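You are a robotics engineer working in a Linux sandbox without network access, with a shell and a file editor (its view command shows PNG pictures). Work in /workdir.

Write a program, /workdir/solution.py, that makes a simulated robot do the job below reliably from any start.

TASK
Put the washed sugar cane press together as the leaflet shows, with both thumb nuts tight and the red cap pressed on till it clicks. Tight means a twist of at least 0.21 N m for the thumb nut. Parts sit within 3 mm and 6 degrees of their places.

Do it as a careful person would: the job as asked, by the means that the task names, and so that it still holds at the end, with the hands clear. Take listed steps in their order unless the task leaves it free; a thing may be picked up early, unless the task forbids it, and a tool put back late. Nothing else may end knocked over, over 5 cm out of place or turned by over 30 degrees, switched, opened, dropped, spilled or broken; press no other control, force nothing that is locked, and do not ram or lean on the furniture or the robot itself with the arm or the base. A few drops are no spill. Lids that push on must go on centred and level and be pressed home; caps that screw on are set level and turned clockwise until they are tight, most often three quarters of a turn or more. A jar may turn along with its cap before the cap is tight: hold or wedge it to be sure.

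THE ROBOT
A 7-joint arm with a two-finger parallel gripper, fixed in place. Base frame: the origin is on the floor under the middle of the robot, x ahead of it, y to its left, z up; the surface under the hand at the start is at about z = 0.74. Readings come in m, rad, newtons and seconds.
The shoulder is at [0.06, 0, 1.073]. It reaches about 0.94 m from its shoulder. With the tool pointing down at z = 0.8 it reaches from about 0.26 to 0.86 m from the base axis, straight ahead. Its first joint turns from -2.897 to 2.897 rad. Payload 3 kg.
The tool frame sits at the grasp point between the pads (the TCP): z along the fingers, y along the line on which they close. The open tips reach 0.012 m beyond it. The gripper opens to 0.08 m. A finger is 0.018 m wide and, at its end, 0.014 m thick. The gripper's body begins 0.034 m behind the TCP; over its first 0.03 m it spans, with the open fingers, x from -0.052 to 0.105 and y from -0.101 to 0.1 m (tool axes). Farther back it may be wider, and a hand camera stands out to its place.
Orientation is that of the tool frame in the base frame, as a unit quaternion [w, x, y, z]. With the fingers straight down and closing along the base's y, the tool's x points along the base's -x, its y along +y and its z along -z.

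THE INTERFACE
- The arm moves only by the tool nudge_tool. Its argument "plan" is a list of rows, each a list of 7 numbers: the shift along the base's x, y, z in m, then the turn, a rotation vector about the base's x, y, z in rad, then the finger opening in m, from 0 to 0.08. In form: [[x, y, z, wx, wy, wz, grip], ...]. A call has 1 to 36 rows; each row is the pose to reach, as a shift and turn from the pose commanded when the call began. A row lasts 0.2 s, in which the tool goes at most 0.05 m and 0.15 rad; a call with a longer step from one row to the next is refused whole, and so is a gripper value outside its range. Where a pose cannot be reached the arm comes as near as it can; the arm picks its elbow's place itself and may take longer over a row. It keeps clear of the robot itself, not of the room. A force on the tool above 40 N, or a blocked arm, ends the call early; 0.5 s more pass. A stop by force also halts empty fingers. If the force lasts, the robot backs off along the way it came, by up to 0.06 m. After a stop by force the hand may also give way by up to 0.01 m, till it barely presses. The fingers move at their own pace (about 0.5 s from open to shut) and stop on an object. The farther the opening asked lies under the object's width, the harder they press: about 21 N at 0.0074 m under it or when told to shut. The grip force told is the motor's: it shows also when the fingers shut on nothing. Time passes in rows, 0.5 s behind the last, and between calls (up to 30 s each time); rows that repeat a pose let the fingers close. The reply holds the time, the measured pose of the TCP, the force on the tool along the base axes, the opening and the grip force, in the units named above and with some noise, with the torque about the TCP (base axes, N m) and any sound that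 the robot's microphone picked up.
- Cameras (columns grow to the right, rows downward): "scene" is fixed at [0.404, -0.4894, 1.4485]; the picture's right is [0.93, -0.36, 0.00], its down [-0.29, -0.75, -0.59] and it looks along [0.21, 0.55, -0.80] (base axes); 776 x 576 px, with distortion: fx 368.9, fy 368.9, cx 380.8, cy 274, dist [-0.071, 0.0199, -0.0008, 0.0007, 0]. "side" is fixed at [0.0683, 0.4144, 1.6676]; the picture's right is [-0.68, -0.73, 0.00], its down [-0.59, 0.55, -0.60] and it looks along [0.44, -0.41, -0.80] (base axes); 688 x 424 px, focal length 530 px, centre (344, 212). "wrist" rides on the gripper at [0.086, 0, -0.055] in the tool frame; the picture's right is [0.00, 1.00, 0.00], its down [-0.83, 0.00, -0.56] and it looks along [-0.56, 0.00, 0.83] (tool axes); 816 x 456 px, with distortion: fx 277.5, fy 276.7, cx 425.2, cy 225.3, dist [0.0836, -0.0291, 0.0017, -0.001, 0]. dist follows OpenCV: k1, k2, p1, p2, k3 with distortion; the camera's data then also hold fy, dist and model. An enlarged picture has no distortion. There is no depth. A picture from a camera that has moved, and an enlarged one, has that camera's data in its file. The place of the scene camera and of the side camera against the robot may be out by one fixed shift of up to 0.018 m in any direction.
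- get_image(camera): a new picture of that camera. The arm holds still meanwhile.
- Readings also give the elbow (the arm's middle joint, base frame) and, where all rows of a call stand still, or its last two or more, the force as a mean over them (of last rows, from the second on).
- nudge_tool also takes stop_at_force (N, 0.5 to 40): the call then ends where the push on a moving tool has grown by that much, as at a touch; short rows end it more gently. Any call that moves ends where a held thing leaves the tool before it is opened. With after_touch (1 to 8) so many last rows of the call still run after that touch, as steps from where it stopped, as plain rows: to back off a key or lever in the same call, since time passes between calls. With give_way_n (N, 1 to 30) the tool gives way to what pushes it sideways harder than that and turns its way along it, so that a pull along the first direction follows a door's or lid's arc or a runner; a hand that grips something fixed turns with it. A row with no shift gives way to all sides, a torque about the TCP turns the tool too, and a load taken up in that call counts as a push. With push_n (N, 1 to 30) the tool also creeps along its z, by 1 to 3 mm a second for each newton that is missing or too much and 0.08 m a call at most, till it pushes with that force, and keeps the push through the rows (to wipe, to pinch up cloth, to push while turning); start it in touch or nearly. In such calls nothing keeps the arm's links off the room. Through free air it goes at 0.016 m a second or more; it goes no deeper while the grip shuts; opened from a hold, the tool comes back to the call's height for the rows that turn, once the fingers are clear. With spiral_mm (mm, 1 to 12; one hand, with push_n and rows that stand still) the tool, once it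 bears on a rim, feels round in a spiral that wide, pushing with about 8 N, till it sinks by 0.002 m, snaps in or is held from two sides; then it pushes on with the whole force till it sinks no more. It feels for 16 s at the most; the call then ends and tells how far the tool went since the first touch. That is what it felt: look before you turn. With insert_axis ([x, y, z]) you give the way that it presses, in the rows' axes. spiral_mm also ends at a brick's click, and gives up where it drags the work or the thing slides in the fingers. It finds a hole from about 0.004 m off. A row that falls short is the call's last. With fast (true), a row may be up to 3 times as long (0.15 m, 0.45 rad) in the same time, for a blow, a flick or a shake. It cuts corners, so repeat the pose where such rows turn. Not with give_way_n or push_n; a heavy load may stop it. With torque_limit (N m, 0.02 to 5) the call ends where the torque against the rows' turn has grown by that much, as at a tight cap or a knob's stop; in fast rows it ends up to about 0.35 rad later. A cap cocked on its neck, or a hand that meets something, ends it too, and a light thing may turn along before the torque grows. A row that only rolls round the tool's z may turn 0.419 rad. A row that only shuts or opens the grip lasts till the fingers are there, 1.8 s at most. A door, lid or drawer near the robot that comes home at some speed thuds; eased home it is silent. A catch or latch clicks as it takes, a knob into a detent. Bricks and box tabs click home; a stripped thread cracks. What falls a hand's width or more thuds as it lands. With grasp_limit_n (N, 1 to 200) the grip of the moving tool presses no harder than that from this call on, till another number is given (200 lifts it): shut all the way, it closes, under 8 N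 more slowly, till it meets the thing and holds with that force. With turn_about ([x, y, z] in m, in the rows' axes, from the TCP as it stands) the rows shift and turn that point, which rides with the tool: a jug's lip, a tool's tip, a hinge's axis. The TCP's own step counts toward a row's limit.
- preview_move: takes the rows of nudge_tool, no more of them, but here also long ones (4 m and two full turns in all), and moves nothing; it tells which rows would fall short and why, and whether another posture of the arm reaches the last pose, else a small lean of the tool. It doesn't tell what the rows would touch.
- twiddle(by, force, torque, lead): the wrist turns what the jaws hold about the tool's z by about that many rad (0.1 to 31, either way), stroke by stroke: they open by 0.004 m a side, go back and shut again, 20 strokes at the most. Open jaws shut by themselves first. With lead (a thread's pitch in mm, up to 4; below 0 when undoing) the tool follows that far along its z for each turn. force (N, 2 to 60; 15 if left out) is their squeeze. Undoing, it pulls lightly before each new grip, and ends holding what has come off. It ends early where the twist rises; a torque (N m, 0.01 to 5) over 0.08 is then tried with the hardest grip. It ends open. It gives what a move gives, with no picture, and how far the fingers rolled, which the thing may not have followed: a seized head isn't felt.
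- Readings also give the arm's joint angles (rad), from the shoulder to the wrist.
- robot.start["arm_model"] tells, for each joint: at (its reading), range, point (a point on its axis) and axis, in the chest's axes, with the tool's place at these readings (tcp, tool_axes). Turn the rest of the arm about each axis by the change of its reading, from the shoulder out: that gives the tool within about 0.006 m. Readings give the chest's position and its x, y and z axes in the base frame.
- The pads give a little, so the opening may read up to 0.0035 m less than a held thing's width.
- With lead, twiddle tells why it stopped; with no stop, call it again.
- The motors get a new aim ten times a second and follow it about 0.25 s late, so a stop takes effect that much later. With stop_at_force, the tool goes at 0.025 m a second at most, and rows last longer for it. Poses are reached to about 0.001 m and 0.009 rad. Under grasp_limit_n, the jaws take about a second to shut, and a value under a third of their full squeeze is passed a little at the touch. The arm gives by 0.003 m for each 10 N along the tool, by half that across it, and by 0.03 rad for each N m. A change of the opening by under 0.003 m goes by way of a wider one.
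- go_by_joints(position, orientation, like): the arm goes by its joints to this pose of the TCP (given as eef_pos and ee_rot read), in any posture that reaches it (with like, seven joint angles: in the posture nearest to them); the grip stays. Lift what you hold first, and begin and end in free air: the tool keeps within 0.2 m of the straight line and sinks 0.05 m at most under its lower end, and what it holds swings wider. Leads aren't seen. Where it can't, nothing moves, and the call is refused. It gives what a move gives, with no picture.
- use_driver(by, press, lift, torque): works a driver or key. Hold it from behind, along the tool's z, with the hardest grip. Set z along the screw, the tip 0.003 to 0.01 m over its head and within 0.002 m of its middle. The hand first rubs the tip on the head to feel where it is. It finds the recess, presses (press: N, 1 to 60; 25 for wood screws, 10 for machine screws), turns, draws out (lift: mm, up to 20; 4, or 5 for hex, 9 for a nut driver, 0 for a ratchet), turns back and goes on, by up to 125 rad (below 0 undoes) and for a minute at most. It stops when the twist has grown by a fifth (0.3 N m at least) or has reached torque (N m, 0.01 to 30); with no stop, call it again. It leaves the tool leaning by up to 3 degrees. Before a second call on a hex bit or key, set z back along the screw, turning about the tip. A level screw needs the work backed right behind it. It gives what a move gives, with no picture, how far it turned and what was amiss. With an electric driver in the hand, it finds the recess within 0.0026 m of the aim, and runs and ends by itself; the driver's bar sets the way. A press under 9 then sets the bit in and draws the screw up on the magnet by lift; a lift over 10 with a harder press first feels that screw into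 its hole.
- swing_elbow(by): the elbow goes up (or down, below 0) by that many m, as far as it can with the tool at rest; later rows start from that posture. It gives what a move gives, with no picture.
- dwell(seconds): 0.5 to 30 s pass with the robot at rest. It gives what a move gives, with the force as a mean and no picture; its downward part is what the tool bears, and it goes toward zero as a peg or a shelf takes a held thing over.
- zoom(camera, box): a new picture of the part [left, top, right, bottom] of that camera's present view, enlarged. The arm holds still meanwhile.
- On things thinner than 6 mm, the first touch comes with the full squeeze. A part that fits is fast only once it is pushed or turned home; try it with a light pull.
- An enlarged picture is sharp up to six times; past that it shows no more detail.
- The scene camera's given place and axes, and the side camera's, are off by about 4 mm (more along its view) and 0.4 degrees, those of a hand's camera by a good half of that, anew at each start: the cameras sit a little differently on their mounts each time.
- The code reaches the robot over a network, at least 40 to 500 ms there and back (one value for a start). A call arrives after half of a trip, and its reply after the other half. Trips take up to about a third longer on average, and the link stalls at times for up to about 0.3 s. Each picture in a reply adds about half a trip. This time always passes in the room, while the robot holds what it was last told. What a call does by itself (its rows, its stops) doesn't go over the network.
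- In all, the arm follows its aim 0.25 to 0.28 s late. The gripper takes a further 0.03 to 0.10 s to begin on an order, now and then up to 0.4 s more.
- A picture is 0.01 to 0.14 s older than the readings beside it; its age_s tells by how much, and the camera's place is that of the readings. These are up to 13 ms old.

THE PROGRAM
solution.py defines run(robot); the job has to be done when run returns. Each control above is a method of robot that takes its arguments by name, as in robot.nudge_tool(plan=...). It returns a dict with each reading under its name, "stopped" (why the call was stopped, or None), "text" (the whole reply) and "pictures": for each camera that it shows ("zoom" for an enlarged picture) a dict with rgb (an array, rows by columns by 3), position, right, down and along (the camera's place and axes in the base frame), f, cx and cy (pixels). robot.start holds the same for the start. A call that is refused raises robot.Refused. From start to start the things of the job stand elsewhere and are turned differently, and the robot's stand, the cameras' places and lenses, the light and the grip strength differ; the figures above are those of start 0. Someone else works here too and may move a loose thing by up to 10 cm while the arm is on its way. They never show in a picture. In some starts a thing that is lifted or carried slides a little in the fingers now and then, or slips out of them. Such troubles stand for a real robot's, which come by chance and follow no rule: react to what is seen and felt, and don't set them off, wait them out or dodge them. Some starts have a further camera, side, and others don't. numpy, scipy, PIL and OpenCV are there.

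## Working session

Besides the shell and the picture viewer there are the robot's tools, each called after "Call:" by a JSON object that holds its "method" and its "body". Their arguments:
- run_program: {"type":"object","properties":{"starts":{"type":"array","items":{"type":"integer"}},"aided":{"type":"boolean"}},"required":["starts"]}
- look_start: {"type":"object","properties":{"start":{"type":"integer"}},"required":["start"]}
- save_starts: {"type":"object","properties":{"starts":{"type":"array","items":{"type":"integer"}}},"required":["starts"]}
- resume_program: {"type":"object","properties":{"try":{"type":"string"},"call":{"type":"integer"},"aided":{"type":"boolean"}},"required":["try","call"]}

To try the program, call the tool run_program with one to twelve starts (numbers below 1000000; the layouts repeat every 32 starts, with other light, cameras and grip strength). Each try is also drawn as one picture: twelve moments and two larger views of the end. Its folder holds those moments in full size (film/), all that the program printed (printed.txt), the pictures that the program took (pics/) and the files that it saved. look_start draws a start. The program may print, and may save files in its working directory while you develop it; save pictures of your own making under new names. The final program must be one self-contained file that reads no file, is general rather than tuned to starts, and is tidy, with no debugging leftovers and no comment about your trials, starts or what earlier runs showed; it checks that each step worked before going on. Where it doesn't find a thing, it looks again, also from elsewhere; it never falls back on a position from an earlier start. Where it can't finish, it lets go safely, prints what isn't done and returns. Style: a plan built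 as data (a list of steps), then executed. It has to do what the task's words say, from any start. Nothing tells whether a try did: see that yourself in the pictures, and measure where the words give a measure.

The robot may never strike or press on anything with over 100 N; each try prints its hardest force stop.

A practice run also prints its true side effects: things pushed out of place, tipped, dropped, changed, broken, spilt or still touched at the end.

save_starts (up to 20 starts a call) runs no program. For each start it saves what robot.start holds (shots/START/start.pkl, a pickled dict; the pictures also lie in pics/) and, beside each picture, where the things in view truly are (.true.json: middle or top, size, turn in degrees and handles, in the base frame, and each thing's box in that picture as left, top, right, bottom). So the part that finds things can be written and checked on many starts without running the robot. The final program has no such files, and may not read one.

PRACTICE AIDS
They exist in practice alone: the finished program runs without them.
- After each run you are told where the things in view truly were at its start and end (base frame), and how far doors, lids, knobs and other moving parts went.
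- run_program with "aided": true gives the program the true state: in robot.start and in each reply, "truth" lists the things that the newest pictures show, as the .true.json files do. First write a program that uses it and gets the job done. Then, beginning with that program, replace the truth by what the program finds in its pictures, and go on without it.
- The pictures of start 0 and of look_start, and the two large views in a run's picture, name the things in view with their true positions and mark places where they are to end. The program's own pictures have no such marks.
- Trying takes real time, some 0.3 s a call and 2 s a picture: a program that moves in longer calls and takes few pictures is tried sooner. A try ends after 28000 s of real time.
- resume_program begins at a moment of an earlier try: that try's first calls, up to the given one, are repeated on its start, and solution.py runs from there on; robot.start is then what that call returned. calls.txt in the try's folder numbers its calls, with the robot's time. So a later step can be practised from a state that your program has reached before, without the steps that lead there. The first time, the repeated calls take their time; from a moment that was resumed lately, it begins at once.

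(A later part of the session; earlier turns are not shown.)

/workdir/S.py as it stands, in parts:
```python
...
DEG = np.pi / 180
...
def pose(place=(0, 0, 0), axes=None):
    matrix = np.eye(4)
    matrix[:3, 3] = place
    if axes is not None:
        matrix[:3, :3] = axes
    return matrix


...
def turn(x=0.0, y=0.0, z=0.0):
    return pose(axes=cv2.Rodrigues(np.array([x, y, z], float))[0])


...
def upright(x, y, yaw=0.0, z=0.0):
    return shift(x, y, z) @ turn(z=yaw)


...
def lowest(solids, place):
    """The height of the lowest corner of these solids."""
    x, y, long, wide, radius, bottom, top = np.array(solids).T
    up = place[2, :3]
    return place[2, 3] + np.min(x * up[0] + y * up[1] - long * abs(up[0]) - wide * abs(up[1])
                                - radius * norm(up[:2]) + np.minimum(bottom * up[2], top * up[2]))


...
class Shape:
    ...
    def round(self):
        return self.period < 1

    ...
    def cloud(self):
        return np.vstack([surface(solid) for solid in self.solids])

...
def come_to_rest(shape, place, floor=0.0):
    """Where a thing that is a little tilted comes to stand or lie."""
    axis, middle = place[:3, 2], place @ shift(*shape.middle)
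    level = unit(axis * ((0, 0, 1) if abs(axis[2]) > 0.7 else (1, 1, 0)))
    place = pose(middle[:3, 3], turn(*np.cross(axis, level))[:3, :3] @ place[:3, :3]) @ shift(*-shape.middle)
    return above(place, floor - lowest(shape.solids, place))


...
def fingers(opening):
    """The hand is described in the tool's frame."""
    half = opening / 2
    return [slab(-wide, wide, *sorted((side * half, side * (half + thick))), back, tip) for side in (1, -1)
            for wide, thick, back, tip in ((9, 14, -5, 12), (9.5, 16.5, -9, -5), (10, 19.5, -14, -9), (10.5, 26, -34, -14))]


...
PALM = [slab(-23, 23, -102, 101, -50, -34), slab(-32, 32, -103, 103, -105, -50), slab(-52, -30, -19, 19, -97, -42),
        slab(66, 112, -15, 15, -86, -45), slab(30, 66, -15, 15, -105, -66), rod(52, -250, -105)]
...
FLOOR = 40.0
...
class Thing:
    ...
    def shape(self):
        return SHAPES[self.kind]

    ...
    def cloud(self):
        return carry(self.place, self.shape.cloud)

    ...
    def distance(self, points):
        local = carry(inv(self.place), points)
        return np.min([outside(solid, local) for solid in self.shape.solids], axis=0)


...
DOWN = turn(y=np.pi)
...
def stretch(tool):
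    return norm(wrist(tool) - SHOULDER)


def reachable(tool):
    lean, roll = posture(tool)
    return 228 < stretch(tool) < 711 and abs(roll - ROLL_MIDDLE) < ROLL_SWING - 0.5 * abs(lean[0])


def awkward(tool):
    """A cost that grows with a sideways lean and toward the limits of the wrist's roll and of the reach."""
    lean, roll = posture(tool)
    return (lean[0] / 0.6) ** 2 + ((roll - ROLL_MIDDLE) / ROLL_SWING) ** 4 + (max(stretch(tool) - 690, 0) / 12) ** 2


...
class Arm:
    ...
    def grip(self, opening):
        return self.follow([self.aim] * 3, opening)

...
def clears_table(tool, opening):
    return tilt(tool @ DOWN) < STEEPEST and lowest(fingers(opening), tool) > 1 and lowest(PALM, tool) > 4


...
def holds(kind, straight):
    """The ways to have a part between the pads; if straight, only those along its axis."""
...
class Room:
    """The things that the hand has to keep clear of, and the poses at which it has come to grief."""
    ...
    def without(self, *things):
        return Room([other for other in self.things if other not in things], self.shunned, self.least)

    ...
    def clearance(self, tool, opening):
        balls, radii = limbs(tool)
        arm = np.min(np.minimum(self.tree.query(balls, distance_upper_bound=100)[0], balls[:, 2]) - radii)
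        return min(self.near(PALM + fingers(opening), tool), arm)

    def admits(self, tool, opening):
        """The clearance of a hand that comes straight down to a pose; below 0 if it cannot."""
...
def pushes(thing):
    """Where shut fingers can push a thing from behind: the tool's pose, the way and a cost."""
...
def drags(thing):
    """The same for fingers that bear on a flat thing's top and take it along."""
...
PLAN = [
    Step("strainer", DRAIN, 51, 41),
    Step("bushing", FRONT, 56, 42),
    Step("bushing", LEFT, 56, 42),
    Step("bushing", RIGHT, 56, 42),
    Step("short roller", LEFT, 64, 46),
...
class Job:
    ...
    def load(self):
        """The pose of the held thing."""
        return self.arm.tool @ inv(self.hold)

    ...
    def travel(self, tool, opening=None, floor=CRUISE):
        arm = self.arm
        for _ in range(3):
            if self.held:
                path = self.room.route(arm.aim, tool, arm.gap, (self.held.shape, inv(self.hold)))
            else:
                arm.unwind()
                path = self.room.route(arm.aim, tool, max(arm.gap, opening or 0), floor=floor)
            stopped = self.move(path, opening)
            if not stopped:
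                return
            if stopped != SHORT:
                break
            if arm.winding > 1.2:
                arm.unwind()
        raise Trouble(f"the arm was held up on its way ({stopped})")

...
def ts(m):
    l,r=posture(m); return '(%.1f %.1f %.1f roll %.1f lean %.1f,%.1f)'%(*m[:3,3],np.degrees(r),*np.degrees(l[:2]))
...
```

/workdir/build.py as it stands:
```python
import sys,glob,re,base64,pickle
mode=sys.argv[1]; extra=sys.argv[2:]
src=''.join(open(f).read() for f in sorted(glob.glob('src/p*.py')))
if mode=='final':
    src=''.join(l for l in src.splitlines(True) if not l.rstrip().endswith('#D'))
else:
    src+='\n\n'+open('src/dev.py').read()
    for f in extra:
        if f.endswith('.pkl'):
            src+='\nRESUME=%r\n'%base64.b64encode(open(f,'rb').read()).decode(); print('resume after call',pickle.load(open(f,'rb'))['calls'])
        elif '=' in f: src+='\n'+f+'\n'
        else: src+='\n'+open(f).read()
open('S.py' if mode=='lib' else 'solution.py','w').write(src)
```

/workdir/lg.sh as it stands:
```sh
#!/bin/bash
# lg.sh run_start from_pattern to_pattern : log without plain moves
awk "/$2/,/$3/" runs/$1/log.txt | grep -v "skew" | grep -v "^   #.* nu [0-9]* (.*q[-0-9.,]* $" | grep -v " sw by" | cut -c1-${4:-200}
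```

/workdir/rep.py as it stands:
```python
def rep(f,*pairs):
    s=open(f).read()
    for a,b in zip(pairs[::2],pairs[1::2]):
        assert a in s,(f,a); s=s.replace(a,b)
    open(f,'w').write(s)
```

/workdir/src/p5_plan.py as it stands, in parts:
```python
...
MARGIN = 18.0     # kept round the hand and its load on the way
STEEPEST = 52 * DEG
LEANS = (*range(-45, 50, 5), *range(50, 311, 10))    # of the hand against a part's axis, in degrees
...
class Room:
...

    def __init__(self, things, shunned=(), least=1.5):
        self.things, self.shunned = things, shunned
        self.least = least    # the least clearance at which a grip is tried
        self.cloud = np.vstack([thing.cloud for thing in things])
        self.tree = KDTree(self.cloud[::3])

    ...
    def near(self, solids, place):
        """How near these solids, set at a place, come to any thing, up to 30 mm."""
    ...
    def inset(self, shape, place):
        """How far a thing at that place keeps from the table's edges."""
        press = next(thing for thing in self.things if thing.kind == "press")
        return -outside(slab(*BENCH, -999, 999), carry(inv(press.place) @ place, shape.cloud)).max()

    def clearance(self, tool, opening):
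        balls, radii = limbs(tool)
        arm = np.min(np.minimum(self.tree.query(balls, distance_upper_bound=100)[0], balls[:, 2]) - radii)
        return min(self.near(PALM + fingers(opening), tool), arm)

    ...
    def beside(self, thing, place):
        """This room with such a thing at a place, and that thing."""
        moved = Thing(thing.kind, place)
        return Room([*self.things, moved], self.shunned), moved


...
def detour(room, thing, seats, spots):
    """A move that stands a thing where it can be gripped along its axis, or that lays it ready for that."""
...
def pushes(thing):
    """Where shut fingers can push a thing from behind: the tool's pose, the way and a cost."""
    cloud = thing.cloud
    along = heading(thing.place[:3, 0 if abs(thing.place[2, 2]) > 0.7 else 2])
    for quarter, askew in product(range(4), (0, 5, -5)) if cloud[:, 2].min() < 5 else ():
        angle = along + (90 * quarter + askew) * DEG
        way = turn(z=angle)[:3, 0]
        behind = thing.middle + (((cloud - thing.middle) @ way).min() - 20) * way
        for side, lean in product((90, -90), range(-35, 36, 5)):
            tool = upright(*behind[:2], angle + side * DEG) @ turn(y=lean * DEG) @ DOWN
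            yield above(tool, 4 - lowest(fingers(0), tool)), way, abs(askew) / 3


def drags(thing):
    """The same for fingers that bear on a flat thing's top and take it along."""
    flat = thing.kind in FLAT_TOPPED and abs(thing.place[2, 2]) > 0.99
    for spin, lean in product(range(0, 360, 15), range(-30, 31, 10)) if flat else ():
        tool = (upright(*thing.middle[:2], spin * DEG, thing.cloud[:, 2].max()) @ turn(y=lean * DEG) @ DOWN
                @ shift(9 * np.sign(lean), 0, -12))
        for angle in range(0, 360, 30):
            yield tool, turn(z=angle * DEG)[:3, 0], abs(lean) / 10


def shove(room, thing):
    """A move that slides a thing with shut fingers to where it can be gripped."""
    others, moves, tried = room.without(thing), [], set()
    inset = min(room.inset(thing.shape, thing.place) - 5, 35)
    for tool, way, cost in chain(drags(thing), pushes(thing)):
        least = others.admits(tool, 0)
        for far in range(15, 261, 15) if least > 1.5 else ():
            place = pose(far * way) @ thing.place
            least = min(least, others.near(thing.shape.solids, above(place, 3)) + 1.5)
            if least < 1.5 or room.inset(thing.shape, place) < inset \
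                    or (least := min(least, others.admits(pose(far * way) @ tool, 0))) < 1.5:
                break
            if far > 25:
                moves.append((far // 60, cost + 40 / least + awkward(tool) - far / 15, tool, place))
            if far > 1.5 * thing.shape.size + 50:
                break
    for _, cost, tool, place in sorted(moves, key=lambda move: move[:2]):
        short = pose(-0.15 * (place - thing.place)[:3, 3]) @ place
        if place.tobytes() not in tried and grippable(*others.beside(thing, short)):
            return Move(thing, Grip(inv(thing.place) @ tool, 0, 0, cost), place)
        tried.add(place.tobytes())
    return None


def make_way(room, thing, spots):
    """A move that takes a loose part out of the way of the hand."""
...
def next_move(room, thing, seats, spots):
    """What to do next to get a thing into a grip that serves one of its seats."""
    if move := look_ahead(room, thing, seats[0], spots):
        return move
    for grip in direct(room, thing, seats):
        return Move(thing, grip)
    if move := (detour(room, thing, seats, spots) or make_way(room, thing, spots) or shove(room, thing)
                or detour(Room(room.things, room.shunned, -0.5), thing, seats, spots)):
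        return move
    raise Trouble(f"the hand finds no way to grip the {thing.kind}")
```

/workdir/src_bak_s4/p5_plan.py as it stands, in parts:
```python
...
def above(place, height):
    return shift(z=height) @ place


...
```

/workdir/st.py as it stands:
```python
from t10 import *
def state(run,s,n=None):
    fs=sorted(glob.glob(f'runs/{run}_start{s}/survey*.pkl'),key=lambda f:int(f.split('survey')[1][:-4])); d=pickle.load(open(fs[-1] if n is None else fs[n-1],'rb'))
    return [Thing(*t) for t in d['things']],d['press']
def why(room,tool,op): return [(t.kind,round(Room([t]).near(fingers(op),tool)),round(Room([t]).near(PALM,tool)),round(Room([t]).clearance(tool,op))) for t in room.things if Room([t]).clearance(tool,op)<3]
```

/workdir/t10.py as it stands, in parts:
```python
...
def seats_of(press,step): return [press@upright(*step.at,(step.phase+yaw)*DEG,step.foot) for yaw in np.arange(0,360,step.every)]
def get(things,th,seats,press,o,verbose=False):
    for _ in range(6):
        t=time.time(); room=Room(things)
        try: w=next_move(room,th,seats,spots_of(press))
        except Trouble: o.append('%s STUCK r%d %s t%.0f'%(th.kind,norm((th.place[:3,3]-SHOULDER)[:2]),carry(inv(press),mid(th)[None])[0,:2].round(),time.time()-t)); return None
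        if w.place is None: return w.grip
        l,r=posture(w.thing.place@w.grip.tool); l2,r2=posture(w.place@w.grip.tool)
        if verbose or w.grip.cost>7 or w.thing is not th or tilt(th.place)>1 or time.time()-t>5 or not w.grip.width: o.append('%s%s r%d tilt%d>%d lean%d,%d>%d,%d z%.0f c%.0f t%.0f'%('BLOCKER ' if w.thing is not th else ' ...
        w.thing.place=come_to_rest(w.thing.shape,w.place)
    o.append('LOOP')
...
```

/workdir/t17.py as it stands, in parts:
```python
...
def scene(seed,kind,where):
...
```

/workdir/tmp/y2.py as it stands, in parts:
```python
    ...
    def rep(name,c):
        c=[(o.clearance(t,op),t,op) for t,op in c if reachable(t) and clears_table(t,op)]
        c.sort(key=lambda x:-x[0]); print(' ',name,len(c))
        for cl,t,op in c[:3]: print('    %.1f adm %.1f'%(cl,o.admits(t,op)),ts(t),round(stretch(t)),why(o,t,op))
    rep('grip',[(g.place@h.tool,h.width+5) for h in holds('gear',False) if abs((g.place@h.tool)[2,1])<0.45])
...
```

```bash
cd /workdir && export OMP_NUM_THREADS=1 OPENBLAS_NUM_THREADS=1; cat > tmp/y3.py <<'E'
import sys; sys.path.insert(0,'.')
from st import *
import t17
def show(things,g):
    room=Room(things); o=room.without(g)
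    print('  near',[(t.kind,round(float(t.distance(g.cloud).min()))) for t in o.things if t.distance(g.cloud).min()<50])
    def rep(name,c):
        c=[(o.clearance(t,op),t,op) for t,op in c if reachable(t) and clears_table(t,op)]
        c.sort(key=lambda x:-x[0]); a=sorted(((o.admits(t,op),cl,t,op) for cl,t,op in c[:25]),key=lambda x:-x[0])
        for ad,cl,t,op in a[:1]: print('   ',name,len(c),'%.1f adm %.1f'%(cl,ad),ts(t),round(stretch(t)),why(o,t,op)[:4])
    rep('grip',[(g.place@h.tool,h.width+5) for h in holds(g.kind,False) if abs((g.place@h.tool)[2,1])<0.45])
    rep('drag',[(t,0) for t,w,c in list(drags(g))[::12]])
    rep('push',[(t,0) for t,w,c in pushes(g)])
where=sys.argv[1]
for a in sys.argv[2:]:
    kind,seeds=a.split(':')
    for seed in map(int,seeds.split(',')):
        things,g,press,step,info=t17.scene(seed,kind,where); print(kind,seed,info,step.at); show(things,g)
E
(timeout 500 python3 tmp/y3.py back gear:9,19 nut:9,18 cap:5,10,17 > tmp/a.txt & timeout 500 python3 tmp/y3.py tray gear:1,2,4,7,8 nut:0,4,5,6,8,9,18 > tmp/b.txt; wait); cat tmp/a.txt tmp/b.txt | cut -c1-230
```

```text
gear 9 (104, 41, 0, 673) (16.3, 36.0)
  near [('press', 29), ('leaflet', 12)]
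    grip 342 -1.4 adm -1.4 (526.8 486.8 17.4 roll 23.6 lean -10.0,22.8) 681 [('short roller', 30, -4, -4), ('plate', 30, 3, 3), ('leaflet', 22, -1, -1)]
    drag 143 -2.2 adm -2.2 (526.4 481.3 29.1 roll 44.1 lean -13.9,14.4) 644 [('short roller', 30, 1, 1), ('plate', 30, 2, 2), ('leaflet', 30, -2, -2)]
    push 304 -1.2 adm -1.2 (567.3 461.9 17.9 roll 197.5 lean -4.5,14.3) 659 [('leaflet', 30, -1, -1)]
gear 19 (204, -90, 0, 741) (16.3, 36.0)
  near [('leaflet', 1)]
    grip 300 -3.7 adm -3.7 (688.8 391.1 14.8 roll 139.4 lean 0.0,-0.1) 662 [('leaflet', -4, -4, -4)]
    drag 118 -3.1 adm -3.1 (688.8 391.1 26.8 roll 163.1 lean 0.0,0.0) 660 [('leaflet', -6, -3, -3)]
    push 177 -4.9 adm -4.9 (673.6 346.3 16.0 roll 131.9 lean 0.0,0.0) 626 [('leaflet', -5, -5, -5)]
nut 9 (104, 41, 0, 673) (0.0, 88.0)
  near [('press', 42), ('leaflet', 26)]
    grip 1104 -1.3 adm -1.3 (526.3 485.7 14.7 roll 38.7 lean -3.1,3.8) 609 [('press', 22, 1, 1), ('short roller', 30, -12, -12), ('plate', 30, 0, 0), ('leaflet', 19, -1, -1)]
    drag 143 -1.9 adm -1.9 (524.8 484.8 27.6 roll -16.2 lean 8.4,28.8) 700 [('short roller', 30, -2, -2), ('plate', 30, 0, 0), ('leaflet', 30, -1, -4)]
    push 305 -1.4 adm -1.4 (500.4 507.6 17.9 roll 180.8 lean -0.2,15.0) 647 [('leaflet', 29, -1, -1)]
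nut 18 (171, -88, 180, 828) (0.0, -88.0)
  near [('leaflet', 9)]
    grip 73 -4.6 adm -4.6 (879.0 -108.8 19.9 roll 37.4 lean 12.2,-16.0) 701 [('press', 30, 24, -2), ('short roller', 30, 23, -2), ('plate', 30, 30, -4), ('leaflet', 7, 2, 2)]
    drag 23 1.0 adm 1.0 (884.6 -105.6 26.6 roll 37.3 lean 12.1,-15.9) 704 [('leaflet', 12, 1, 1)]
    push 45 1.7 adm 1.7 (861.4 -79.9 17.4 roll 40.5 lean 6.5,-7.6) 702 [('short roller', 30, 26, 2)]
cap 5 (68, -47, 90, 648) (-16.1, 0.0)
  near [('press', 7), ('bushing', 39), ('short roller', 44)]
    grip 204 -1.0 adm -1.0 (423.9 539.6 20.5 roll 133.8 lean 7.2,20.9) 649 [('press', -1, 15, -1), ('short roller', 30, 0, 0), ('plate', 30, 2, 2)]
    push 234 3.1 adm 1.4 (411.8 568.7 18.7 roll 138.3 lean 16.6,18.7) 662 []
cap 10 (92, 131, 90, 776) (-16.1, 0.0)
  near [('press', 37), ('holder', 42)]
    grip 71 -1.3 adm -1.3 (486.6 653.6 20.9 roll 41.1 lean -14.1,0.7) 706 [('plate', 30, -1, -1)]
    push 131 5.0 adm 5.0 (520.9 654.3 16.7 roll 49.0 lean 3.8,-3.3) 710 []
cap 17 (85, 23, 90, 681) (-16.1, 0.0)
  near [('press', 22)]
    grip 204 -1.2 adm -1.2 (383.9 599.7 17.2 roll 25.4 lean -4.3,8.9) 635 [('press', 8, -1, -1), ('short roller', 30, -14, -14), ('short roller', 24, -2, -2), ('plate', 30, -4, -4)]
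    push 243 -0.1 adm -0.1 (382.7 631.4 18.9 roll -60.9 lean 26.2,14.6) 691 [('short roller', 30, 0, 0), ('leaflet', 30, 2, 2)]
gear 1 (-59, 53, 0, 510) (16.3, 36.0)
  near [('press', 0), ('strainer', 6), ('bushing', 35), ('bushing', 26), ('short roller', 29), ('long roller', 21)]
    grip 592 -1.0 adm -1.0 (402.7 378.2 53.8 roll 23.0 lean 15.6,-36.8) 362 [('press', 0, 10, 0), ('strainer', -2, 2, -2), ('long roller', 0, -1, -1), ('plate', 30, 0, 0)]
    drag 143 6.0 adm 6.0 (404.0 379.5 68.7 roll 177.2 lean -1.5,-30.0) 357 []
gear 2 (-54, 66, 0, 495) (16.3, -36.0)
  near [('press', 0), ('strainer', 20), ('bushing', 35), ('bushing', 35), ('short roller', 28), ('long roller', 28), ('crank', 47)]
    grip 625 2.8 adm -0.2 (452.2 300.3 60.4 roll 100.6 lean -49.2,-9.2) 431 [('press', 3, 7, 3)]
    drag 142 0.6 adm 0.6 (459.0 295.2 69.5 roll 128.5 lean -23.5,-18.7) 372 [('gear', 30, 1, 1)]
gear 4 (-46, -58, 0, 617) (16.3, -36.0)
  near [('press', 0), ('strainer', 14), ('bushing', 24), ('bushing', 25), ('short roller', 20), ('long roller', 19)]
    grip 603 -1.0 adm -1.0 (663.7 -128.6 54.1 roll 5.0 lean 2.6,-30.0) 461 [('press', 0, 18, 0), ('strainer', -1, 9, -1), ('long roller', 0, -1, -1), ('plate', 30, -5, -5)]
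    drag 143 0.8 adm -0.5 (665.5 -128.6 69.0 roll 192.0 lean 6.2,-29.3) 459 [('short roller', 25, 2, 2), ('gear', 30, 1, 1), ('nut', 30, 1, 1)]
gear 7 (-34, -55, 0, 501) (16.3, -36.0)
  near [('press', 0), ('strainer', 17), ('bushing', 16), ('bushing', 12), ('short roller', 11), ('long roller', 13)]
    grip 594 -1.1 adm -1.1 (494.7 246.5 59.9 roll 55.0 lean 24.6,-17.3) 382 [('press', -4, -1, -1), ('strainer', 1, 25, 1), ('plate', 27, -20, -20), ('nut', 30, -1, -1)]
    drag 143 -1.8 adm -1.8 (495.9 251.1 69.7 roll 30.1 lean 15.0,-26.0) 358 [('plate', 18, -2, -2), ('gear', 30, 2, 2)]
gear 8 (-61, -51, 0, 456) (16.3, -36.0)
  near [('press', 0), ('strainer', 4), ('bushing', 38), ('bushing', 27), ('short roller', 31), ('long roller', 21)]
    grip 594 -1.2 adm -1.2 (397.1 301.5 58.4 roll 144.3 lean -29.1,-40.6) 321 [('press', 2, 4, 2), ('strainer', -2, -1, -2), ('long roller', -1, -1, -1), ('plate', 30, -4, -4)]
    drag 145 7.5 adm 7.5 (402.9 303.3 69.5 roll 183.5 lean 1.8,-29.9) 306 []
nut 0 (25, 9, 90, 575) (0.0, -88.0)
  near [('press', 0), ('bushing', 14), ('bushing', 21), ('bushing', 9), ('short roller', 0), ('short roller', 13), ('long roller', 8)]
    grip 1286 -1.4 adm -1.4 (642.0 -8.4 61.2 roll 18.3 lean -15.6,47.4) 681 [('press', -6, 11, -6), ('bushing', -7, 27, -7), ('short roller', -4, -1, -1), ('plate', 30, -2, -2)]
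nut 4 (-71, 78, 0, 579) (0.0, -88.0)
  near [('press', 0), ('strainer', 43)]
    grip 6206 0.7 adm 0.7 (639.0 7.4 53.9 roll 135.1 lean -35.3,-35.5) 441 [('press', 1, 12, 1)]
    drag 143 12.5 adm 12.5 (640.8 7.4 66.8 roll -0.7 lean -0.4,-30.0) 422 []
nut 5 (17, 3, 0, 610) (0.0, -88.0)
  near [('press', 0), ('bushing', 7), ('bushing', 12), ('bushing', 6), ('short roller', 13), ('short roller', 12), ('long roller', 12)]
    grip 6184 -5.0 adm -5.0 (355.1 541.3 52.3 roll -23.9 lean 20.3,45.6) 710 [('press', -5, 10, -5), ('bushing', -4, 18, -4), ('bushing', -5, 25, -5), ('short roller', -2, -5, -5)]
    drag 143 -7.6 adm -7.6 (349.6 537.1 64.5 roll -1.7 lean -0.0,-0.0) 526 [('press', 2, -6, -6), ('short roller', -1, -8, -8), ('short roller', -4, -8, -8), ('long roller', 0, -8, -8)]
nut 6 (-47, -27, 90, 604) (0.0, 88.0)
  near [('press', 0), ('strainer', 9), ('bushing', 37), ('bushing', 14), ('short roller', 30), ('long roller', 8)]
    grip 1257 -1.0 adm -1.0 (652.8 -39.5 57.9 roll 133.9 lean -27.7,-42.6) 441 [('press', -2, 1, -2), ('strainer', -2, -1, -1), ('bushing', -1, 30, -1), ('short roller', 30, 2, 2)]
nut 8 (-43, -83, 180, 477) (0.0, -88.0)
  near [('press', 0), ('bushing', 48), ('short roller', 41)]
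    grip 3153 -1.0 adm -1.0 (436.8 292.5 54.5 roll 19.2 lean 13.2,-37.8) 331 [('press', -4, 17, -4), ('plate', 30, -1, -1)]
    drag 143 -1.6 adm -1.6 (438.1 293.7 67.5 roll 187.2 lean 3.7,-29.8) 327 [('press', 10, -2, -2), ('long roller', 30, 1, 1)]
nut 9 (-51, 43, 0, 518) (0.0, 88.0)
  near [('press', 0), ('strainer', 12), ('bushing', 40), ('bushing', 28), ('short roller', 34), ('long roller', 23)]
    grip 6251 -1.0 adm -1.0 (413.5 376.4 41.3 roll 145.9 lean -19.6,-29.1) 380 [('press', -6, -1, -1), ('strainer', -2, 9, -2), ('long roller', 30, -3, -3), ('plate', 30, -11, -11)]
    drag 143 0.5 adm 0.5 (416.4 378.0 67.7 roll 178.3 lean -0.9,-30.0) 364 [('short roller', 30, 0, 0)]
nut 18 (-51, 50, 180, 599) (0.0, -88.0)
  near [('press', 0), ('strainer', 18), ('bushing', 41), ('bushing', 33), ('short roller', 35), ('long roller', 27)]
    grip 3156 -0.3 adm -0.3 (654.1 31.7 58.0 roll 143.5 lean -29.7,-40.3) 444 [('press', 0, 0, 0), ('strainer', 1, 27, 1)]
    drag 143 1.0 adm 1.0 (659.7 28.7 67.1 roll 162.3 lean -9.1,-28.6) 444 [('short roller', 30, 1, 1), ('plate', 29, 3, 3)]
```

```bash
cd /workdir && export OMP_NUM_THREADS=1 OPENBLAS_NUM_THREADS=1; python3 - <<'E'
from rep import rep
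rep('src/p5_plan.py',
'''    def __init__(self, things, shunned=(), least=1.5):
        self.things, self.shunned = things, shunned
        self.least = least    # the least clearance at which a grip is tried
''','''    def __init__(self, things, shunned=(), least=1.5):
        self.things, self.shunned = things, shunned
        self.least = least    # the least clearance at which a grip is tried; below 0 as a last resort
''',
'''        arm = np.min(np.minimum(self.tree.query(balls, distance_upper_bound=100)[0], balls[:, 2]) - radii)
        return min(self.near(PALM + fingers(opening), tool), arm)''',
'''        arm = np.min(np.minimum(self.tree.query(balls, distance_upper_bound=100)[0], balls[:, 2]) - radii)
        return min(self.near(PALM + fingers(opening), tool), arm + LEEWAY * (self.least < 0))''',
'''STEEPEST =''','''LEEWAY = 10.0     # by which the arm is taken to be stouter than it is
STEEPEST =''',
'''    for quarter, askew in product(range(4), (0, 5, -5)) if cloud[:, 2].min() < 5 else ():
        angle = along + (90 * quarter + askew) * DEG
        way = turn(z=angle)[:3, 0]
        behind = thing.middle + (((cloud - thing.middle) @ way).min() - 20) * way
        for side, lean in product((90, -90), range(-35, 36, 5)):
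            tool = upright(*behind[:2], angle + side * DEG) @ turn(y=lean * DEG) @ DOWN
            yield above(tool, 4 - lowest(fingers(0), tool)), way, abs(askew) / 3
''','''    any_way = thing.shape.round and abs(thing.place[2, 2]) > 0.7
    floor = cloud[:, 2].min()
    heights = (4,) if floor < 5 else (FLOOR + 4, FLOOR + 9) if abs(floor - FLOOR) < 4 else ()
    for quarter, askew in product(range(4), (0, 30, -30) if any_way else (0, 5, -5)):
        angle = along + (90 * quarter + askew) * DEG
        way = turn(z=angle)[:3, 0]
        behind = thing.middle + (((cloud - thing.middle) @ way).min() - 18) * way
        for side, lean, height in product((90, -90), range(-45, 46, 5), heights):
            tool = upright(*behind[:2], angle + side * DEG) @ turn(y=lean * DEG) @ DOWN
            yield above(tool, height - lowest(fingers(0), tool)), way, 0 if any_way else abs(askew) / 3
''',
'range(-30, 31, 10)) if flat','range(-40, 41, 10)) if flat',
'''        for far in range(15, 261, 15) if least > 1.5 else ():
            place = pose(far * way) @ thing.place
            least = min(least, others.near(thing.shape.solids, above(place, 3)) + 1.5)
            if least < 1.5 or room.inset(thing.shape, place) < inset \\
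                    or (least := min(least, others.admits(pose(far * way) @ tool, 0))) < 1.5:
                break
            if far > 25:
                moves.append((far // 60, cost + 40 / least + awkward(tool) - far / 15, tool, place))
''','''        for far in range(15, 261, 15) if least > room.least else ():
            place = pose(far * way) @ thing.place
            least = min(least, others.near(thing.shape.solids, above(place, 3)) + 1.5)
            if least < room.least or room.inset(thing.shape, place) < inset \\
                    or (least := min(least, others.admits(pose(far * way) @ tool, 0))) < room.least:
                break
            if far > 25 or room.least < 0:
                moves.append((far // 60, cost + 40 / (least + 1.5 - room.least) + awkward(tool) - far / 15, tool, place))
''',
'''    if move := (detour(room, thing, seats, spots) or make_way(room, thing, spots) or shove(room, thing)
                or detour(Room(room.things, room.shunned, -0.5), thing, seats, spots)):
        return move
''','''    tight = Room(room.things, room.shunned, -0.5)
    if move := (detour(room, thing, seats, spots) or make_way(room, thing, spots) or shove(room, thing)
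                or detour(tight, thing, seats, spots) or shove(tight, thing) or make_way(tight, thing, spots)):
        return move
''',
'''        return Room([*self.things, moved], self.shunned), moved''','''        return Room([*self.things, moved], self.shunned, self.least), moved''')
E
python3 build.py lib; cat > tmp/y4.py <<'E'
import sys; sys.path.insert(0,'.')
from st import *
th,press=state('023',137); g=min(th,key=lambda t:norm(t.place[:2,3]-(882,16))); o=[]
print(get(th,g,seats_of(press,PLAN[12]),press,o,True) is not None,o)
th,press=state('022',107); d=pickle.load(open('runs/022_start107/hunt1.pkl','rb')); g=Thing('bushing',d['fits'][0][2]); th.append(g); o=[]
print((inv(press)@g.place).round(2), g.cloud[:,2].min()); print(get(th,g,seats_of(press,PLAN[1]),press,o,True) is not None,o)
E
(timeout 570 sh -c "python3 tmp/y4.py; python3 t17.py back gear,nut,cap 0 20" > tmp/a.txt &  timeout 570 python3 t17.py tray nut,gear 0 12 > tmp/b.txt; wait); cat tmp/a.txt tmp/b.txt
```

```text
True ['gear r820 tilt0>0 lean-3,-9>3,9 z20 c8 t5']
[[  0.74  -0.35  -0.57 -29.33]
 [ -0.36   0.51  -0.78 -12.22]
 [  0.57   0.78   0.25  49.89]
 [  0.     0.     0.     1.  ]] 39.9099768106332
False ['bushing STUCK r487 [-35. -22.] t12']
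gear 18/20 t2 9:(104,41,0,673) 19:(204,-90,0,741)
nut 18/20 t6 9:(104,41,0,673)B 19:(204,-90,180,741)
cap 14/20 t5 5:(68,-47,90,648) 9:(104,41,180,673) 10:(92,131,90,776) 17:(85,23,90,681) 18:(171,-88,90,828) 19:(204,-90,180,741)
nut 6/12 t17 0:(25,9,90,575) 4:(-71,78,0,579)S 5:(17,3,0,610) 6:(-47,-27,90,604) 8:(-43,-83,180,477)S 9:(-51,43,0,518)BS
gear 6/12 t12 1:(-59,53,0,510)S 2:(-54,66,0,495)S 4:(-46,-58,0,617) 7:(-34,-55,0,501) 8:(-61,-51,0,456)S 9:(-50,-65,0,527)S
```

```bash
cd /workdir && export OMP_NUM_THREADS=1 OPENBLAS_NUM_THREADS=1; python3 - <<'E'
from rep import rep
rep('src/p5_plan.py',
'''    heights = (4,) if floor < 5 else (FLOOR + 4, FLOOR + 9) if abs(floor - FLOOR) < 4 else ()
''','''    heights = [4] if floor < 5 else [FLOOR + up for up in (4, 9, 18) if floor < FLOOR + up < cloud[:, 2].max() - 2]
''')
E
python3 build.py lib; timeout 200 python3 tmp/y4.py | tail -1; for a in "130 met" "132 did.not.close" "138 did.not.close" "136 did.not.close"; do set -- $a; echo "== $1"; grep -v skew runs/023_start$1/log.txt | grep -B11 "TROUBLE.*$2" | cut -c1-190; done
```

```text
False ['SHOVE 45 bushing r487 tilt75>75 lean3,3>2,4 z-15 c17 t9', 'bushing STUCK r461 [-62. -58.] t2']
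== 130
   #182 t464 nu 15 stop_=3 (300.9 315.6 44.7 roll 127.5 lean -0.2,0.0) w21.1 G39 F0,-1,0.0 T0.00,-0.06,0.00 q0.8,0.1,-2.1 stopped in row 8: force
   #183 t465 nu 2 (300.9 315.6 44.7 roll 127.5 lean -0.2,0.0) w35.1 F-0,1,-0.4 T0.02,0.00,0.02 q0.8,0.1,-2.1 
   #184 t467 nu 3 (301.1 314.1 79.7 roll 127.6 lean -0.2,0.0) w35.1 F1,-1,-0.2 T0.01,0.05,-0.01 q0.8,0.1,-2.2 
 grip plate (442.9 470.0 17.0 roll 39.0 lean 0.0,-0.0) [0.0, 0.0, 17.0] 76 2.54 False
   #185 t472 nu 19 (443.3 470.2 145.4 roll 39.2 lean 0.1,0.1) w75.7 F0,1,-0.1 T0.03,-0.02,0.00 q0.9,-0.0,-0.7 
  fit29 inspect 0.96 d [-0.12, -0.12, 0.0] rot [0.0, 0.0, -0.0] (442.8 469.9 0.0 yaw -0.2 tilt 0.0)
   rivals plate 0.96
 grip plate (442.8 469.9 17.0 roll 39.0 lean 0.0,-0.0) [0.0, 0.0, 17.0] 76 2.51 False
   #187 t474 nu 1 (443.2 470.2 145.4 roll 39.2 lean 0.1,0.1) w75.7 F-0,1,-0.2 T0.02,-0.01,-0.02 q0.9,-0.0,-0.7 
   #188 t480 nu 4 stop_=8 (443.0 469.4 27.7 roll 39.2 lean 0.1,0.1) w75.7 F-0,0,0.0 T-0.03,0.01,-0.01 q0.9,0.0,-0.7 
   #189 t482 nu 3 stop_=6 (443.6 470.2 24.1 roll 39.2 lean 0.1,-0.0) w75.9 F-0,0,2.6 T0.02,-0.07,0.02 q0.9,0.0,-0.7 stopped in row 3: force
TROUBLE the fingers met something on their way down to the plate
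== 132
   #146 t381 nu 16 (783.6 183.7 146.0 roll -69.0 lean 2.0,0.7) w79.9 F1,-1,0.2 T0.00,0.01,0.00 q0.5,-0.4,1.0 
  hunt7 bushing 0.81 (778.0 193.5 0.3 yaw 44.7 tilt 0.6) bushing 0.81 (778.0 193.6 0.3 yaw 44.8 tilt 0.6)
  hunt8 nut 0.54 (779.0 193.9 11.3 yaw 45.4 tilt 5.0) nut 0.53 (778.2 193.7 22.5 yaw 45.3 tilt 178.2)
 grip bushing (778.1 193.6 27.5 roll 49.6 lean -0.0,0.0) [0.0, 0.0, 27.5] 46 1.02 False
   #148 t393 nu 22 (777.3 193.9 145.7 roll 49.7 lean -0.1,0.3) w46.4 F0,-0,0.3 T-0.03,-0.01,-0.04 q0.3,-0.0,-0.9 
   #149 t394 nu 1 (777.3 193.9 145.7 roll 49.7 lean -0.1,0.3) w46.4 F0,-0,-0.6 T0.00,0.03,0.00 q0.3,-0.0,-0.9 
   #150 t399 nu 4 stop_=8 (778.2 192.5 37.8 roll 49.8 lean -0.2,0.3) w46.4 F0,0,-0.1 T-0.02,0.00,-0.02 q0.3,-0.0,-0.9 
   #151 t400 nu 2 (778.4 193.6 37.7 roll 49.8 lean -0.2,0.3) w46.4 F0,-0,-0.3 T-0.02,0.00,-0.01 q0.3,-0.0,-0.9 
   #152 t402 nu 3 stop_=6 (777.7 194.6 27.7 roll 49.7 lean -0.2,0.3) w46.4 F-0,0,-0.1 T-0.04,0.06,-0.01 q0.3,-0.0,-0.9 
   #153 t403 nu 3 (777.7 194.4 27.5 roll 49.7 lean -0.1,0.3) w0.0 G31 F-0,-0,-0.4 T0.00,-0.02,0.00 q0.3,-0.0,-0.9 
   #154 t404 nu 3 (777.7 194.4 27.5 roll 49.7 lean -0.1,0.3) w45.9 F1,0,0.6 T-0.02,0.03,0.03 q0.3,-0.0,-0.9 
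TROUBLE the fingers did not close on the bushing
== 138
   #171 t497 sw by=0.2 (465.3 348.0 103.6 roll 75.2 lean 0.1,-0.2) w36.9 F-0,0,0.2 T0.03,0.01,-0.01 q0.2,0.5,-1.1 out of reach, approached as far as the arm can: row 1
   #172 t502 nu 21 (631.4 -115.5 146.5 roll 46.5 lean -0.1,0.1) w45.6 F-1,-0,0.0 T0.00,0.00,0.00 q-0.3,0.1,-0.8 
  fit12 inspect 0.94 d [0.07, 0.35, 0.0] rot [0.0, 0.0, -0.0] (630.9 -114.4 0.0 yaw 45.1 tilt 0.0)
   rivals bushing 0.94 nut 0.54
 grip bushing (630.9 -114.4 27.5 roll 46.4 lean 0.0,-0.0) [0.0, 0.0, 27.5] 46 1.02 False
   #174 t504 nu 1 (631.4 -115.5 146.5 roll 46.6 lean -0.1,0.1) w45.6 F-0,-0,-0.3 T-0.03,0.00,0.02 q-0.3,0.1,-0.8 
   #175 t510 nu 4 stop_=8 (632.1 -117.2 37.9 roll 46.7 lean -0.1,0.1) w45.6 F1,-0,-0.3 T-0.01,0.04,0.04 q-0.3,0.1,-0.8 
   #176 t511 nu 2 (630.8 -114.2 38.1 roll 46.5 lean -0.1,0.1) w45.6 F0,-0,-0.7 T-0.03,-0.02,-0.03 q-0.3,0.1,-0.8 
   #177 t513 nu 3 stop_=6 (630.3 -113.4 27.2 roll 46.4 lean -0.1,0.1) w45.6 F-0,-0,-0.4 T0.02,-0.03,-0.03 q-0.3,0.1,-0.8 
   #178 t515 nu 3 (630.2 -113.5 27.4 roll 46.1 lean -0.1,0.1) w0.0 G32 F-0,1,-1.3 T0.02,-0.02,0.01 q-0.3,0.1,-0.7 
   #179 t516 nu 3 (630.2 -113.5 27.4 roll 46.1 lean -0.1,0.1) w45.6 F0,0,0.4 T-0.04,-0.01,0.04 q-0.3,0.1,-0.7 
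TROUBLE the fingers did not close on the bushing
== 136
   #184 t430 nu 15 (515.6 -133.4 147.8 roll 26.8 lean 2.1,-4.1) w42.4 F0,0,-0.2 T0.00,0.00,0.02 q-0.5,0.2,-0.5 
  fit25 inspect 0.95 d [-0.2, -0.42, 0.0] rot [0.0, 0.0, 0.0] (516.5 -136.6 0.0 yaw 0.1 tilt 0.0)
   rivals cap 0.95
 grip cap (516.5 -136.6 14.0 roll 26.7 lean 2.2,-4.5) [0.0, 0.0, 14.0] 42 2.9 (470.1 19.6 0.0 yaw 10.0 tilt 0.0)
   #186 t434 nu 1 (515.9 -135.1 146.7 roll 27.0 lean 2.1,-4.1) w42.4 F0,-0,0.1 T-0.02,-0.01,-0.01 q-0.5,0.2,-0.5 
   #187 t440 nu 4 stop_=8 (515.9 -132.9 29.0 roll 26.7 lean 2.1,-4.1) w42.4 F0,0,0.5 T-0.01,0.02,0.01 q-0.5,0.1,-0.4 
   #188 t441 nu 2 (516.2 -137.5 29.9 roll 27.2 lean 2.1,-4.1) w42.4 F0,-0,-0.1 T0.02,-0.02,0.03 q-0.5,0.1,-0.4 
   #189 t442 nu 2 (516.7 -136.8 29.8 roll 27.1 lean 2.1,-4.1) w42.4 F-0,-1,-0.4 T0.02,-0.01,0.00 q-0.5,0.1,-0.4 
   #190 t444 nu 4 stop_=6 (517.6 -137.6 16.4 roll 27.2 lean 2.1,-4.1) w42.4 F1,0,-0.2 T0.00,0.01,-0.02 q-0.5,0.1,-0.4 
   #191 t446 nu 3 (517.5 -137.5 16.3 roll 27.2 lean 2.1,-4.1) w0.1 G16 F-0,1,0.3 T-0.03,0.00,0.02 q-0.5,0.1,-0.4 
   #192 t448 nu 3 (517.5 -137.6 16.3 roll 27.2 lean 2.1,-4.1) w41.9 F0,0,0.2 T0.02,-0.02,0.01 q-0.5,0.1,-0.4 
TROUBLE the fingers did not close on the cap
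```

```bash
cd /workdir && ./lg.sh 023_start134 'STEP 9' 'STEP 10' 260 | sed 's/stopped: //' | cut -c1-250
```

```text
STEP 9 nut (0.0, -88.0) after call 197 real 1121
 grip nut (420.9 227.3 14.0 roll -52.3 lean -0.0,-0.0) [0.0, 0.0, 14.0] 46 1.47 False
  fit30 inspect 0.82 d [-0.47, 0.92, 0.0] rot [0.0, 0.0, 0.0] (420.4 228.2 0.0 yaw -0.1 tilt 0.0)
   rivals nut 0.82
 grip nut (420.4 228.2 14.0 roll -52.5 lean -0.0,-0.0) [0.0, 0.0, 14.0] 46 1.51 False
   #201 t670 nu 4 stop_=8 (419.9 228.7 28.7 roll -52.7 lean -0.2,-0.2) w46.0 F0,1,0.0 T0.06,0.00,-0.03 q0.7,-0.1,0.8 
   #202 t672 nu 4 stop_=6 (420.2 228.5 13.8 roll -52.7 lean -0.2,-0.2) w46.0 F-0,1,-0.4 T-0.02,0.00,-0.01 q0.7,-0.1,0.7 
   twins 0.93 0.67
  fit31 hold 0.93 d [-0.85, 0.05, 0.69] rot [-0.0, 0.7, 0.0] 
   kept [0.0, -0.0, -0.05]
   #207 t681 nu 2 stop_=10 (609.4 41.3 159.0 roll 15.3 lean 0.0,-0.1) w26.6 G22 F1,0,0.3 T0.02,-0.03,0.01 q0.4,-0.3,-0.4 
   #210 t686 nu 12 stop_=5 (608.4 41.2 154.7 roll 15.3 lean -0.1,-0.1) w26.6 G22 F-1,0,0.6 T-0.02,-0.03,0.00 q0.4,-0.3,-0.4 stopped in row 6: force
 height 141.05 133
   #211 t749 tw by=31 force=15 torqu=0.28 lead=1.25 (609.0 41.8 151.2 roll 224.7 lean -0.1,-0.0) w41.8 F-1,1,-0.6 T-0.02,0.00,-0.01 q0.8,-0.8,2.1 fingers rolled: 18.326 | strokes: 7
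   #212 t810 tw by=31 force=15 torqu=0.28 lead=1.25 (609.3 41.8 147.8 roll 224.0 lean 0.4,0.2) w41.8 F-0,-0,0.0 T0.01,0.01,-0.02 q0.8,-0.8,2.1 fingers rolled: 15.708 | strokes: 6
   #213 t875 tw by=31 force=15 torqu=0.28 lead=1.25 (609.4 41.6 147.5 roll 223.0 lean 0.2,0.1) w41.6 F-1,1,0.4 T0.03,0.00,-0.01 q0.9,-0.8,2.1 fingers rolled: 15.708 | strokes: 6
   #214 t939 tw by=31 force=15 torqu=0.28 lead=1.25 (610.3 43.3 151.1 roll 222.7 lean 0.4,0.3) w42.5 F-0,0,-0.4 T0.01,0.05,-0.01 q0.9,-0.8,2.1 fingers rolled: 15.708 | strokes: 6
   #215 t940 nu 3 stop_=5 (610.0 41.7 147.9 roll 222.8 lean 0.4,0.3) w42.5 F0,0,0.0 T0.03,0.01,0.00 q1.0,-0.9,2.0 
   #216 t1007 tw by=31 force=15 torqu=0.25 lead=1.25 (609.8 42.8 148.1 roll 222.3 lean 0.8,-0.1) w42.5 F0,0,1.0 T-0.02,0.00,0.00 q0.9,-0.8,2.1 fingers rolled: 15.708 | strokes: 6
   #217 t1066 tw by=31 force=15 torqu=0.25 lead=1.25 (608.7 41.7 150.1 roll 222.8 lean 0.9,0.1) w42.5 F0,1,-0.3 T0.01,-0.01,0.01 q0.9,-0.8,2.1 fingers rolled: 9.425 | strokes: 7
   #218 t1068 nu 2 stop_=5 (608.8 42.2 148.3 roll 222.7 lean 0.9,0.1) w42.5 F1,0,0.7 T-0.04,-0.02,-0.01 q0.9,-0.8,2.0 
   #219 t1133 tw by=31 force=15 torqu=0.23 lead=1.25 (608.9 40.8 147.7 roll 222.9 lean 0.9,-0.5) w42.5 F-0,0,-0.2 T0.00,0.00,0.02 q0.8,-0.8,2.1 fingers rolled: 15.708 | strokes: 6
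TROUBLE the nut did not come tight
  hunt1 nut 0.86 (608.9 41.1 133.0 yaw -0.2 tilt 0.4) nut 0.86 (608.9 41.3 133.2 yaw -0.0 tilt 0.7)
  found carton 939,-321; leaflet 806,237 L; holder 638,428; crank 402,289; gear 514,-308; gear 820,-256; gear 693,-98; cap 540,-186
 grip nut (609.0 41.2 147.0 roll 85.5 lean -0.3,0.2) [0.0, 0.0, 14.0] 46 6.3 False
   #254 t1230 nu 2 stop_=8 (608.3 42.2 160.0 roll 85.4 lean -0.3,0.2) w45.7 F0,0,0.0 T0.00,-0.01,0.00 q0.1,0.0,-1.5 
   #256 t1233 nu 4 stop_=6 (609.4 41.6 148.1 roll 85.5 lean -0.3,0.2) w45.7 F-1,-0,-0.9 T0.04,0.00,0.00 q0.1,0.0,-1.5 
   #258 t1236 nu 2 stop_=5 (609.1 41.6 148.2 roll 85.5 lean -0.3,0.2) w26.7 G22 F-1,-0,2.1 T-0.02,-0.20,0.05 q0.1,0.0,-1.5 
 height 133.03 133
   #259 t1275 tw by=31 force=15 torqu=0.28 lead=1.25 (609.4 41.9 148.9 roll 23.4 lean -0.5,0.6) w41.9 F-0,0,-0.2 T-0.05,0.00,-0.02 q0.3,-0.2,-0.5 fingers rolled: 7.348 | strokes: 5 | the twist at the wrist rose to the torque asked for
  fit32 check 0.92 d [0.61, 1.14, -1.3] rot [-1.0, -0.4, -0.0] 
STEP 10 gear (-16.1, 0.0) after call 262 real 1800
```

```bash
cd /workdir && export OMP_NUM_THREADS=1 OPENBLAS_NUM_THREADS=1; python3 - <<'E'
from rep import rep
rep('t10.py','w.thing.place=come_to_rest(w.thing.shape,w.place)','w.thing.place=come_to_rest(w.thing.shape,w.place) if w.grip.width else w.place')
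E
(timeout 570 sh -c "python3 tmp/y4.py | tail -1; python3 t17.py tray gear,cap 0 12" > tmp/a.txt &  timeout 570 python3 t17.py tray nut 0 24 > tmp/b.txt; wait); cat tmp/a.txt tmp/b.txt
```

```text
True ['SHOVE 45 bushing r487 tilt75>75 lean3,3>2,4 z-15 c17 t8', 'bushing r461 tilt75>14 lean14,-4>18,40 z30 c9 t3']
gear 10/12 t17 4:(-46,-58,0,617) 7:(-34,-55,0,501)
cap 6/12 t16 0:(25,9,90,575) 5:(17,3,90,610) 6:(-47,-27,180,604) 7:(-53,78,90,465)S 8:(-43,-83,90,477) 9:(-28,-91,180,554)
```

```bash
cd /workdir && cat build.py; python3 build.py final; wc solution.py; awk 'length>120{print FILENAME":"FNR": "length}' solution.py; python3 -m pyflakes solution.py 2>&1 | head; python3 - <<'E'
import ast,re,collections
s=open('/workdir/solution.py').read(); t=ast.parse(s)
names=collections.Counter(re.findall(r'[A-Za-z_]\w*',s))
d=[n.name for n in ast.walk(t) if isinstance(n,(ast.FunctionDef,ast.ClassDef))]+[n.id for n in ast.walk(t) if isinstance(n,ast.Name) and isinstance(n.ctx,ast.Store)]+[a.asname or a.name for n in ast.walk(t) if isinstance(n,(ast.Import,ast.ImportFrom)) for a in n.names]+[n.attr for n in ast.walk(t) if isinstance(n,ast.Attribute) and isinstance(n.ctx,ast.Store)]
print(sorted({x for x in d if names[x]<2}))
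for f in ast.walk(t):
    if isinstance(f,ast.FunctionDef):
        st={n.id for n in ast.walk(f) if isinstance(n,ast.Name) and isinstance(n.ctx,ast.Store)}|{a.arg for a in f.args.args}; ld={n.id for n in ast.walk(f) if isinstance(n,ast.Name) and isinstance(n.ctx,ast.Load)}
        if st-ld-{'_','self'}: print(f.name,st-ld-{'_','self'})
E
awk 'length>120' solution.py
```

```text
import sys,glob,re,base64,pickle
mode=sys.argv[1]; extra=sys.argv[2:]
src=''.join(open(f).read() for f in sorted(glob.glob('src/p*.py')))
if mode=='final':
    src=''.join(l for l in src.splitlines(True) if not l.rstrip().endswith('#D'))
else:
    src+='\n\n'+open('src/dev.py').read()
    for f in extra:
        if f.endswith('.pkl'):
            src+='\nRESUME=%r\n'%base64.b64encode(open(f,'rb').read()).decode(); print('resume after call',pickle.load(open(f,'rb'))['calls'])
        elif '=' in f: src+='\n'+f+'\n'
        else: src+='\n'+open(f).read()
open('S.py' if mode=='lib' else 'solution.py','w').write(src)
 1911 11741 94112 solution.py
solution.py:258: 124
solution.py:676: 121
solution.py:750: 122
solution.py:964: 130
solution.py:1096: 123
solution.py:1161: 121
solution.py:1269: 121
solution.py:1284: 121
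python3.13: No module named pyflakes
['run']
set_in {'seat'}
press_on {'seat'}
            for wide, thick, back, tip in ((9, 14, -5, 12), (9.5, 16.5, -9, -5), (10, 19.5, -14, -9), (10.5, 26, -34, -14))]
                places = grid_of(start @ rest, start, span(5 * step, step), span(size / 6 + 3 * step, step), turns=turns)
                marks = rank(shape, places[members], self.views, CELL + shape.size / 50, most=70) + 0.3 * colours[members]
                self.call("go_by_joints", position=list(self.reply["eef_pos"]), orientation=list(self.reply["ee_rot"]), like=like)
                & (abs(x - solid[0]) < solid[2] + solid[4] + nearest) & (abs(y - solid[1]) < solid[3] + solid[4] + nearest)
                    found.append(Grip(hold.tool, hold.width, opening, cost + 14 / (room + 1.5 - self.least) + 10 / play))
                moves.append((far // 60, cost + 40 / (least + 1.5 - room.least) + awkward(tool) - far / 15, tool, place))
        neighbours.sort(key=lambda other: (not grippable(room.without(other), thing), other.distance(thing.cloud).min()))
```

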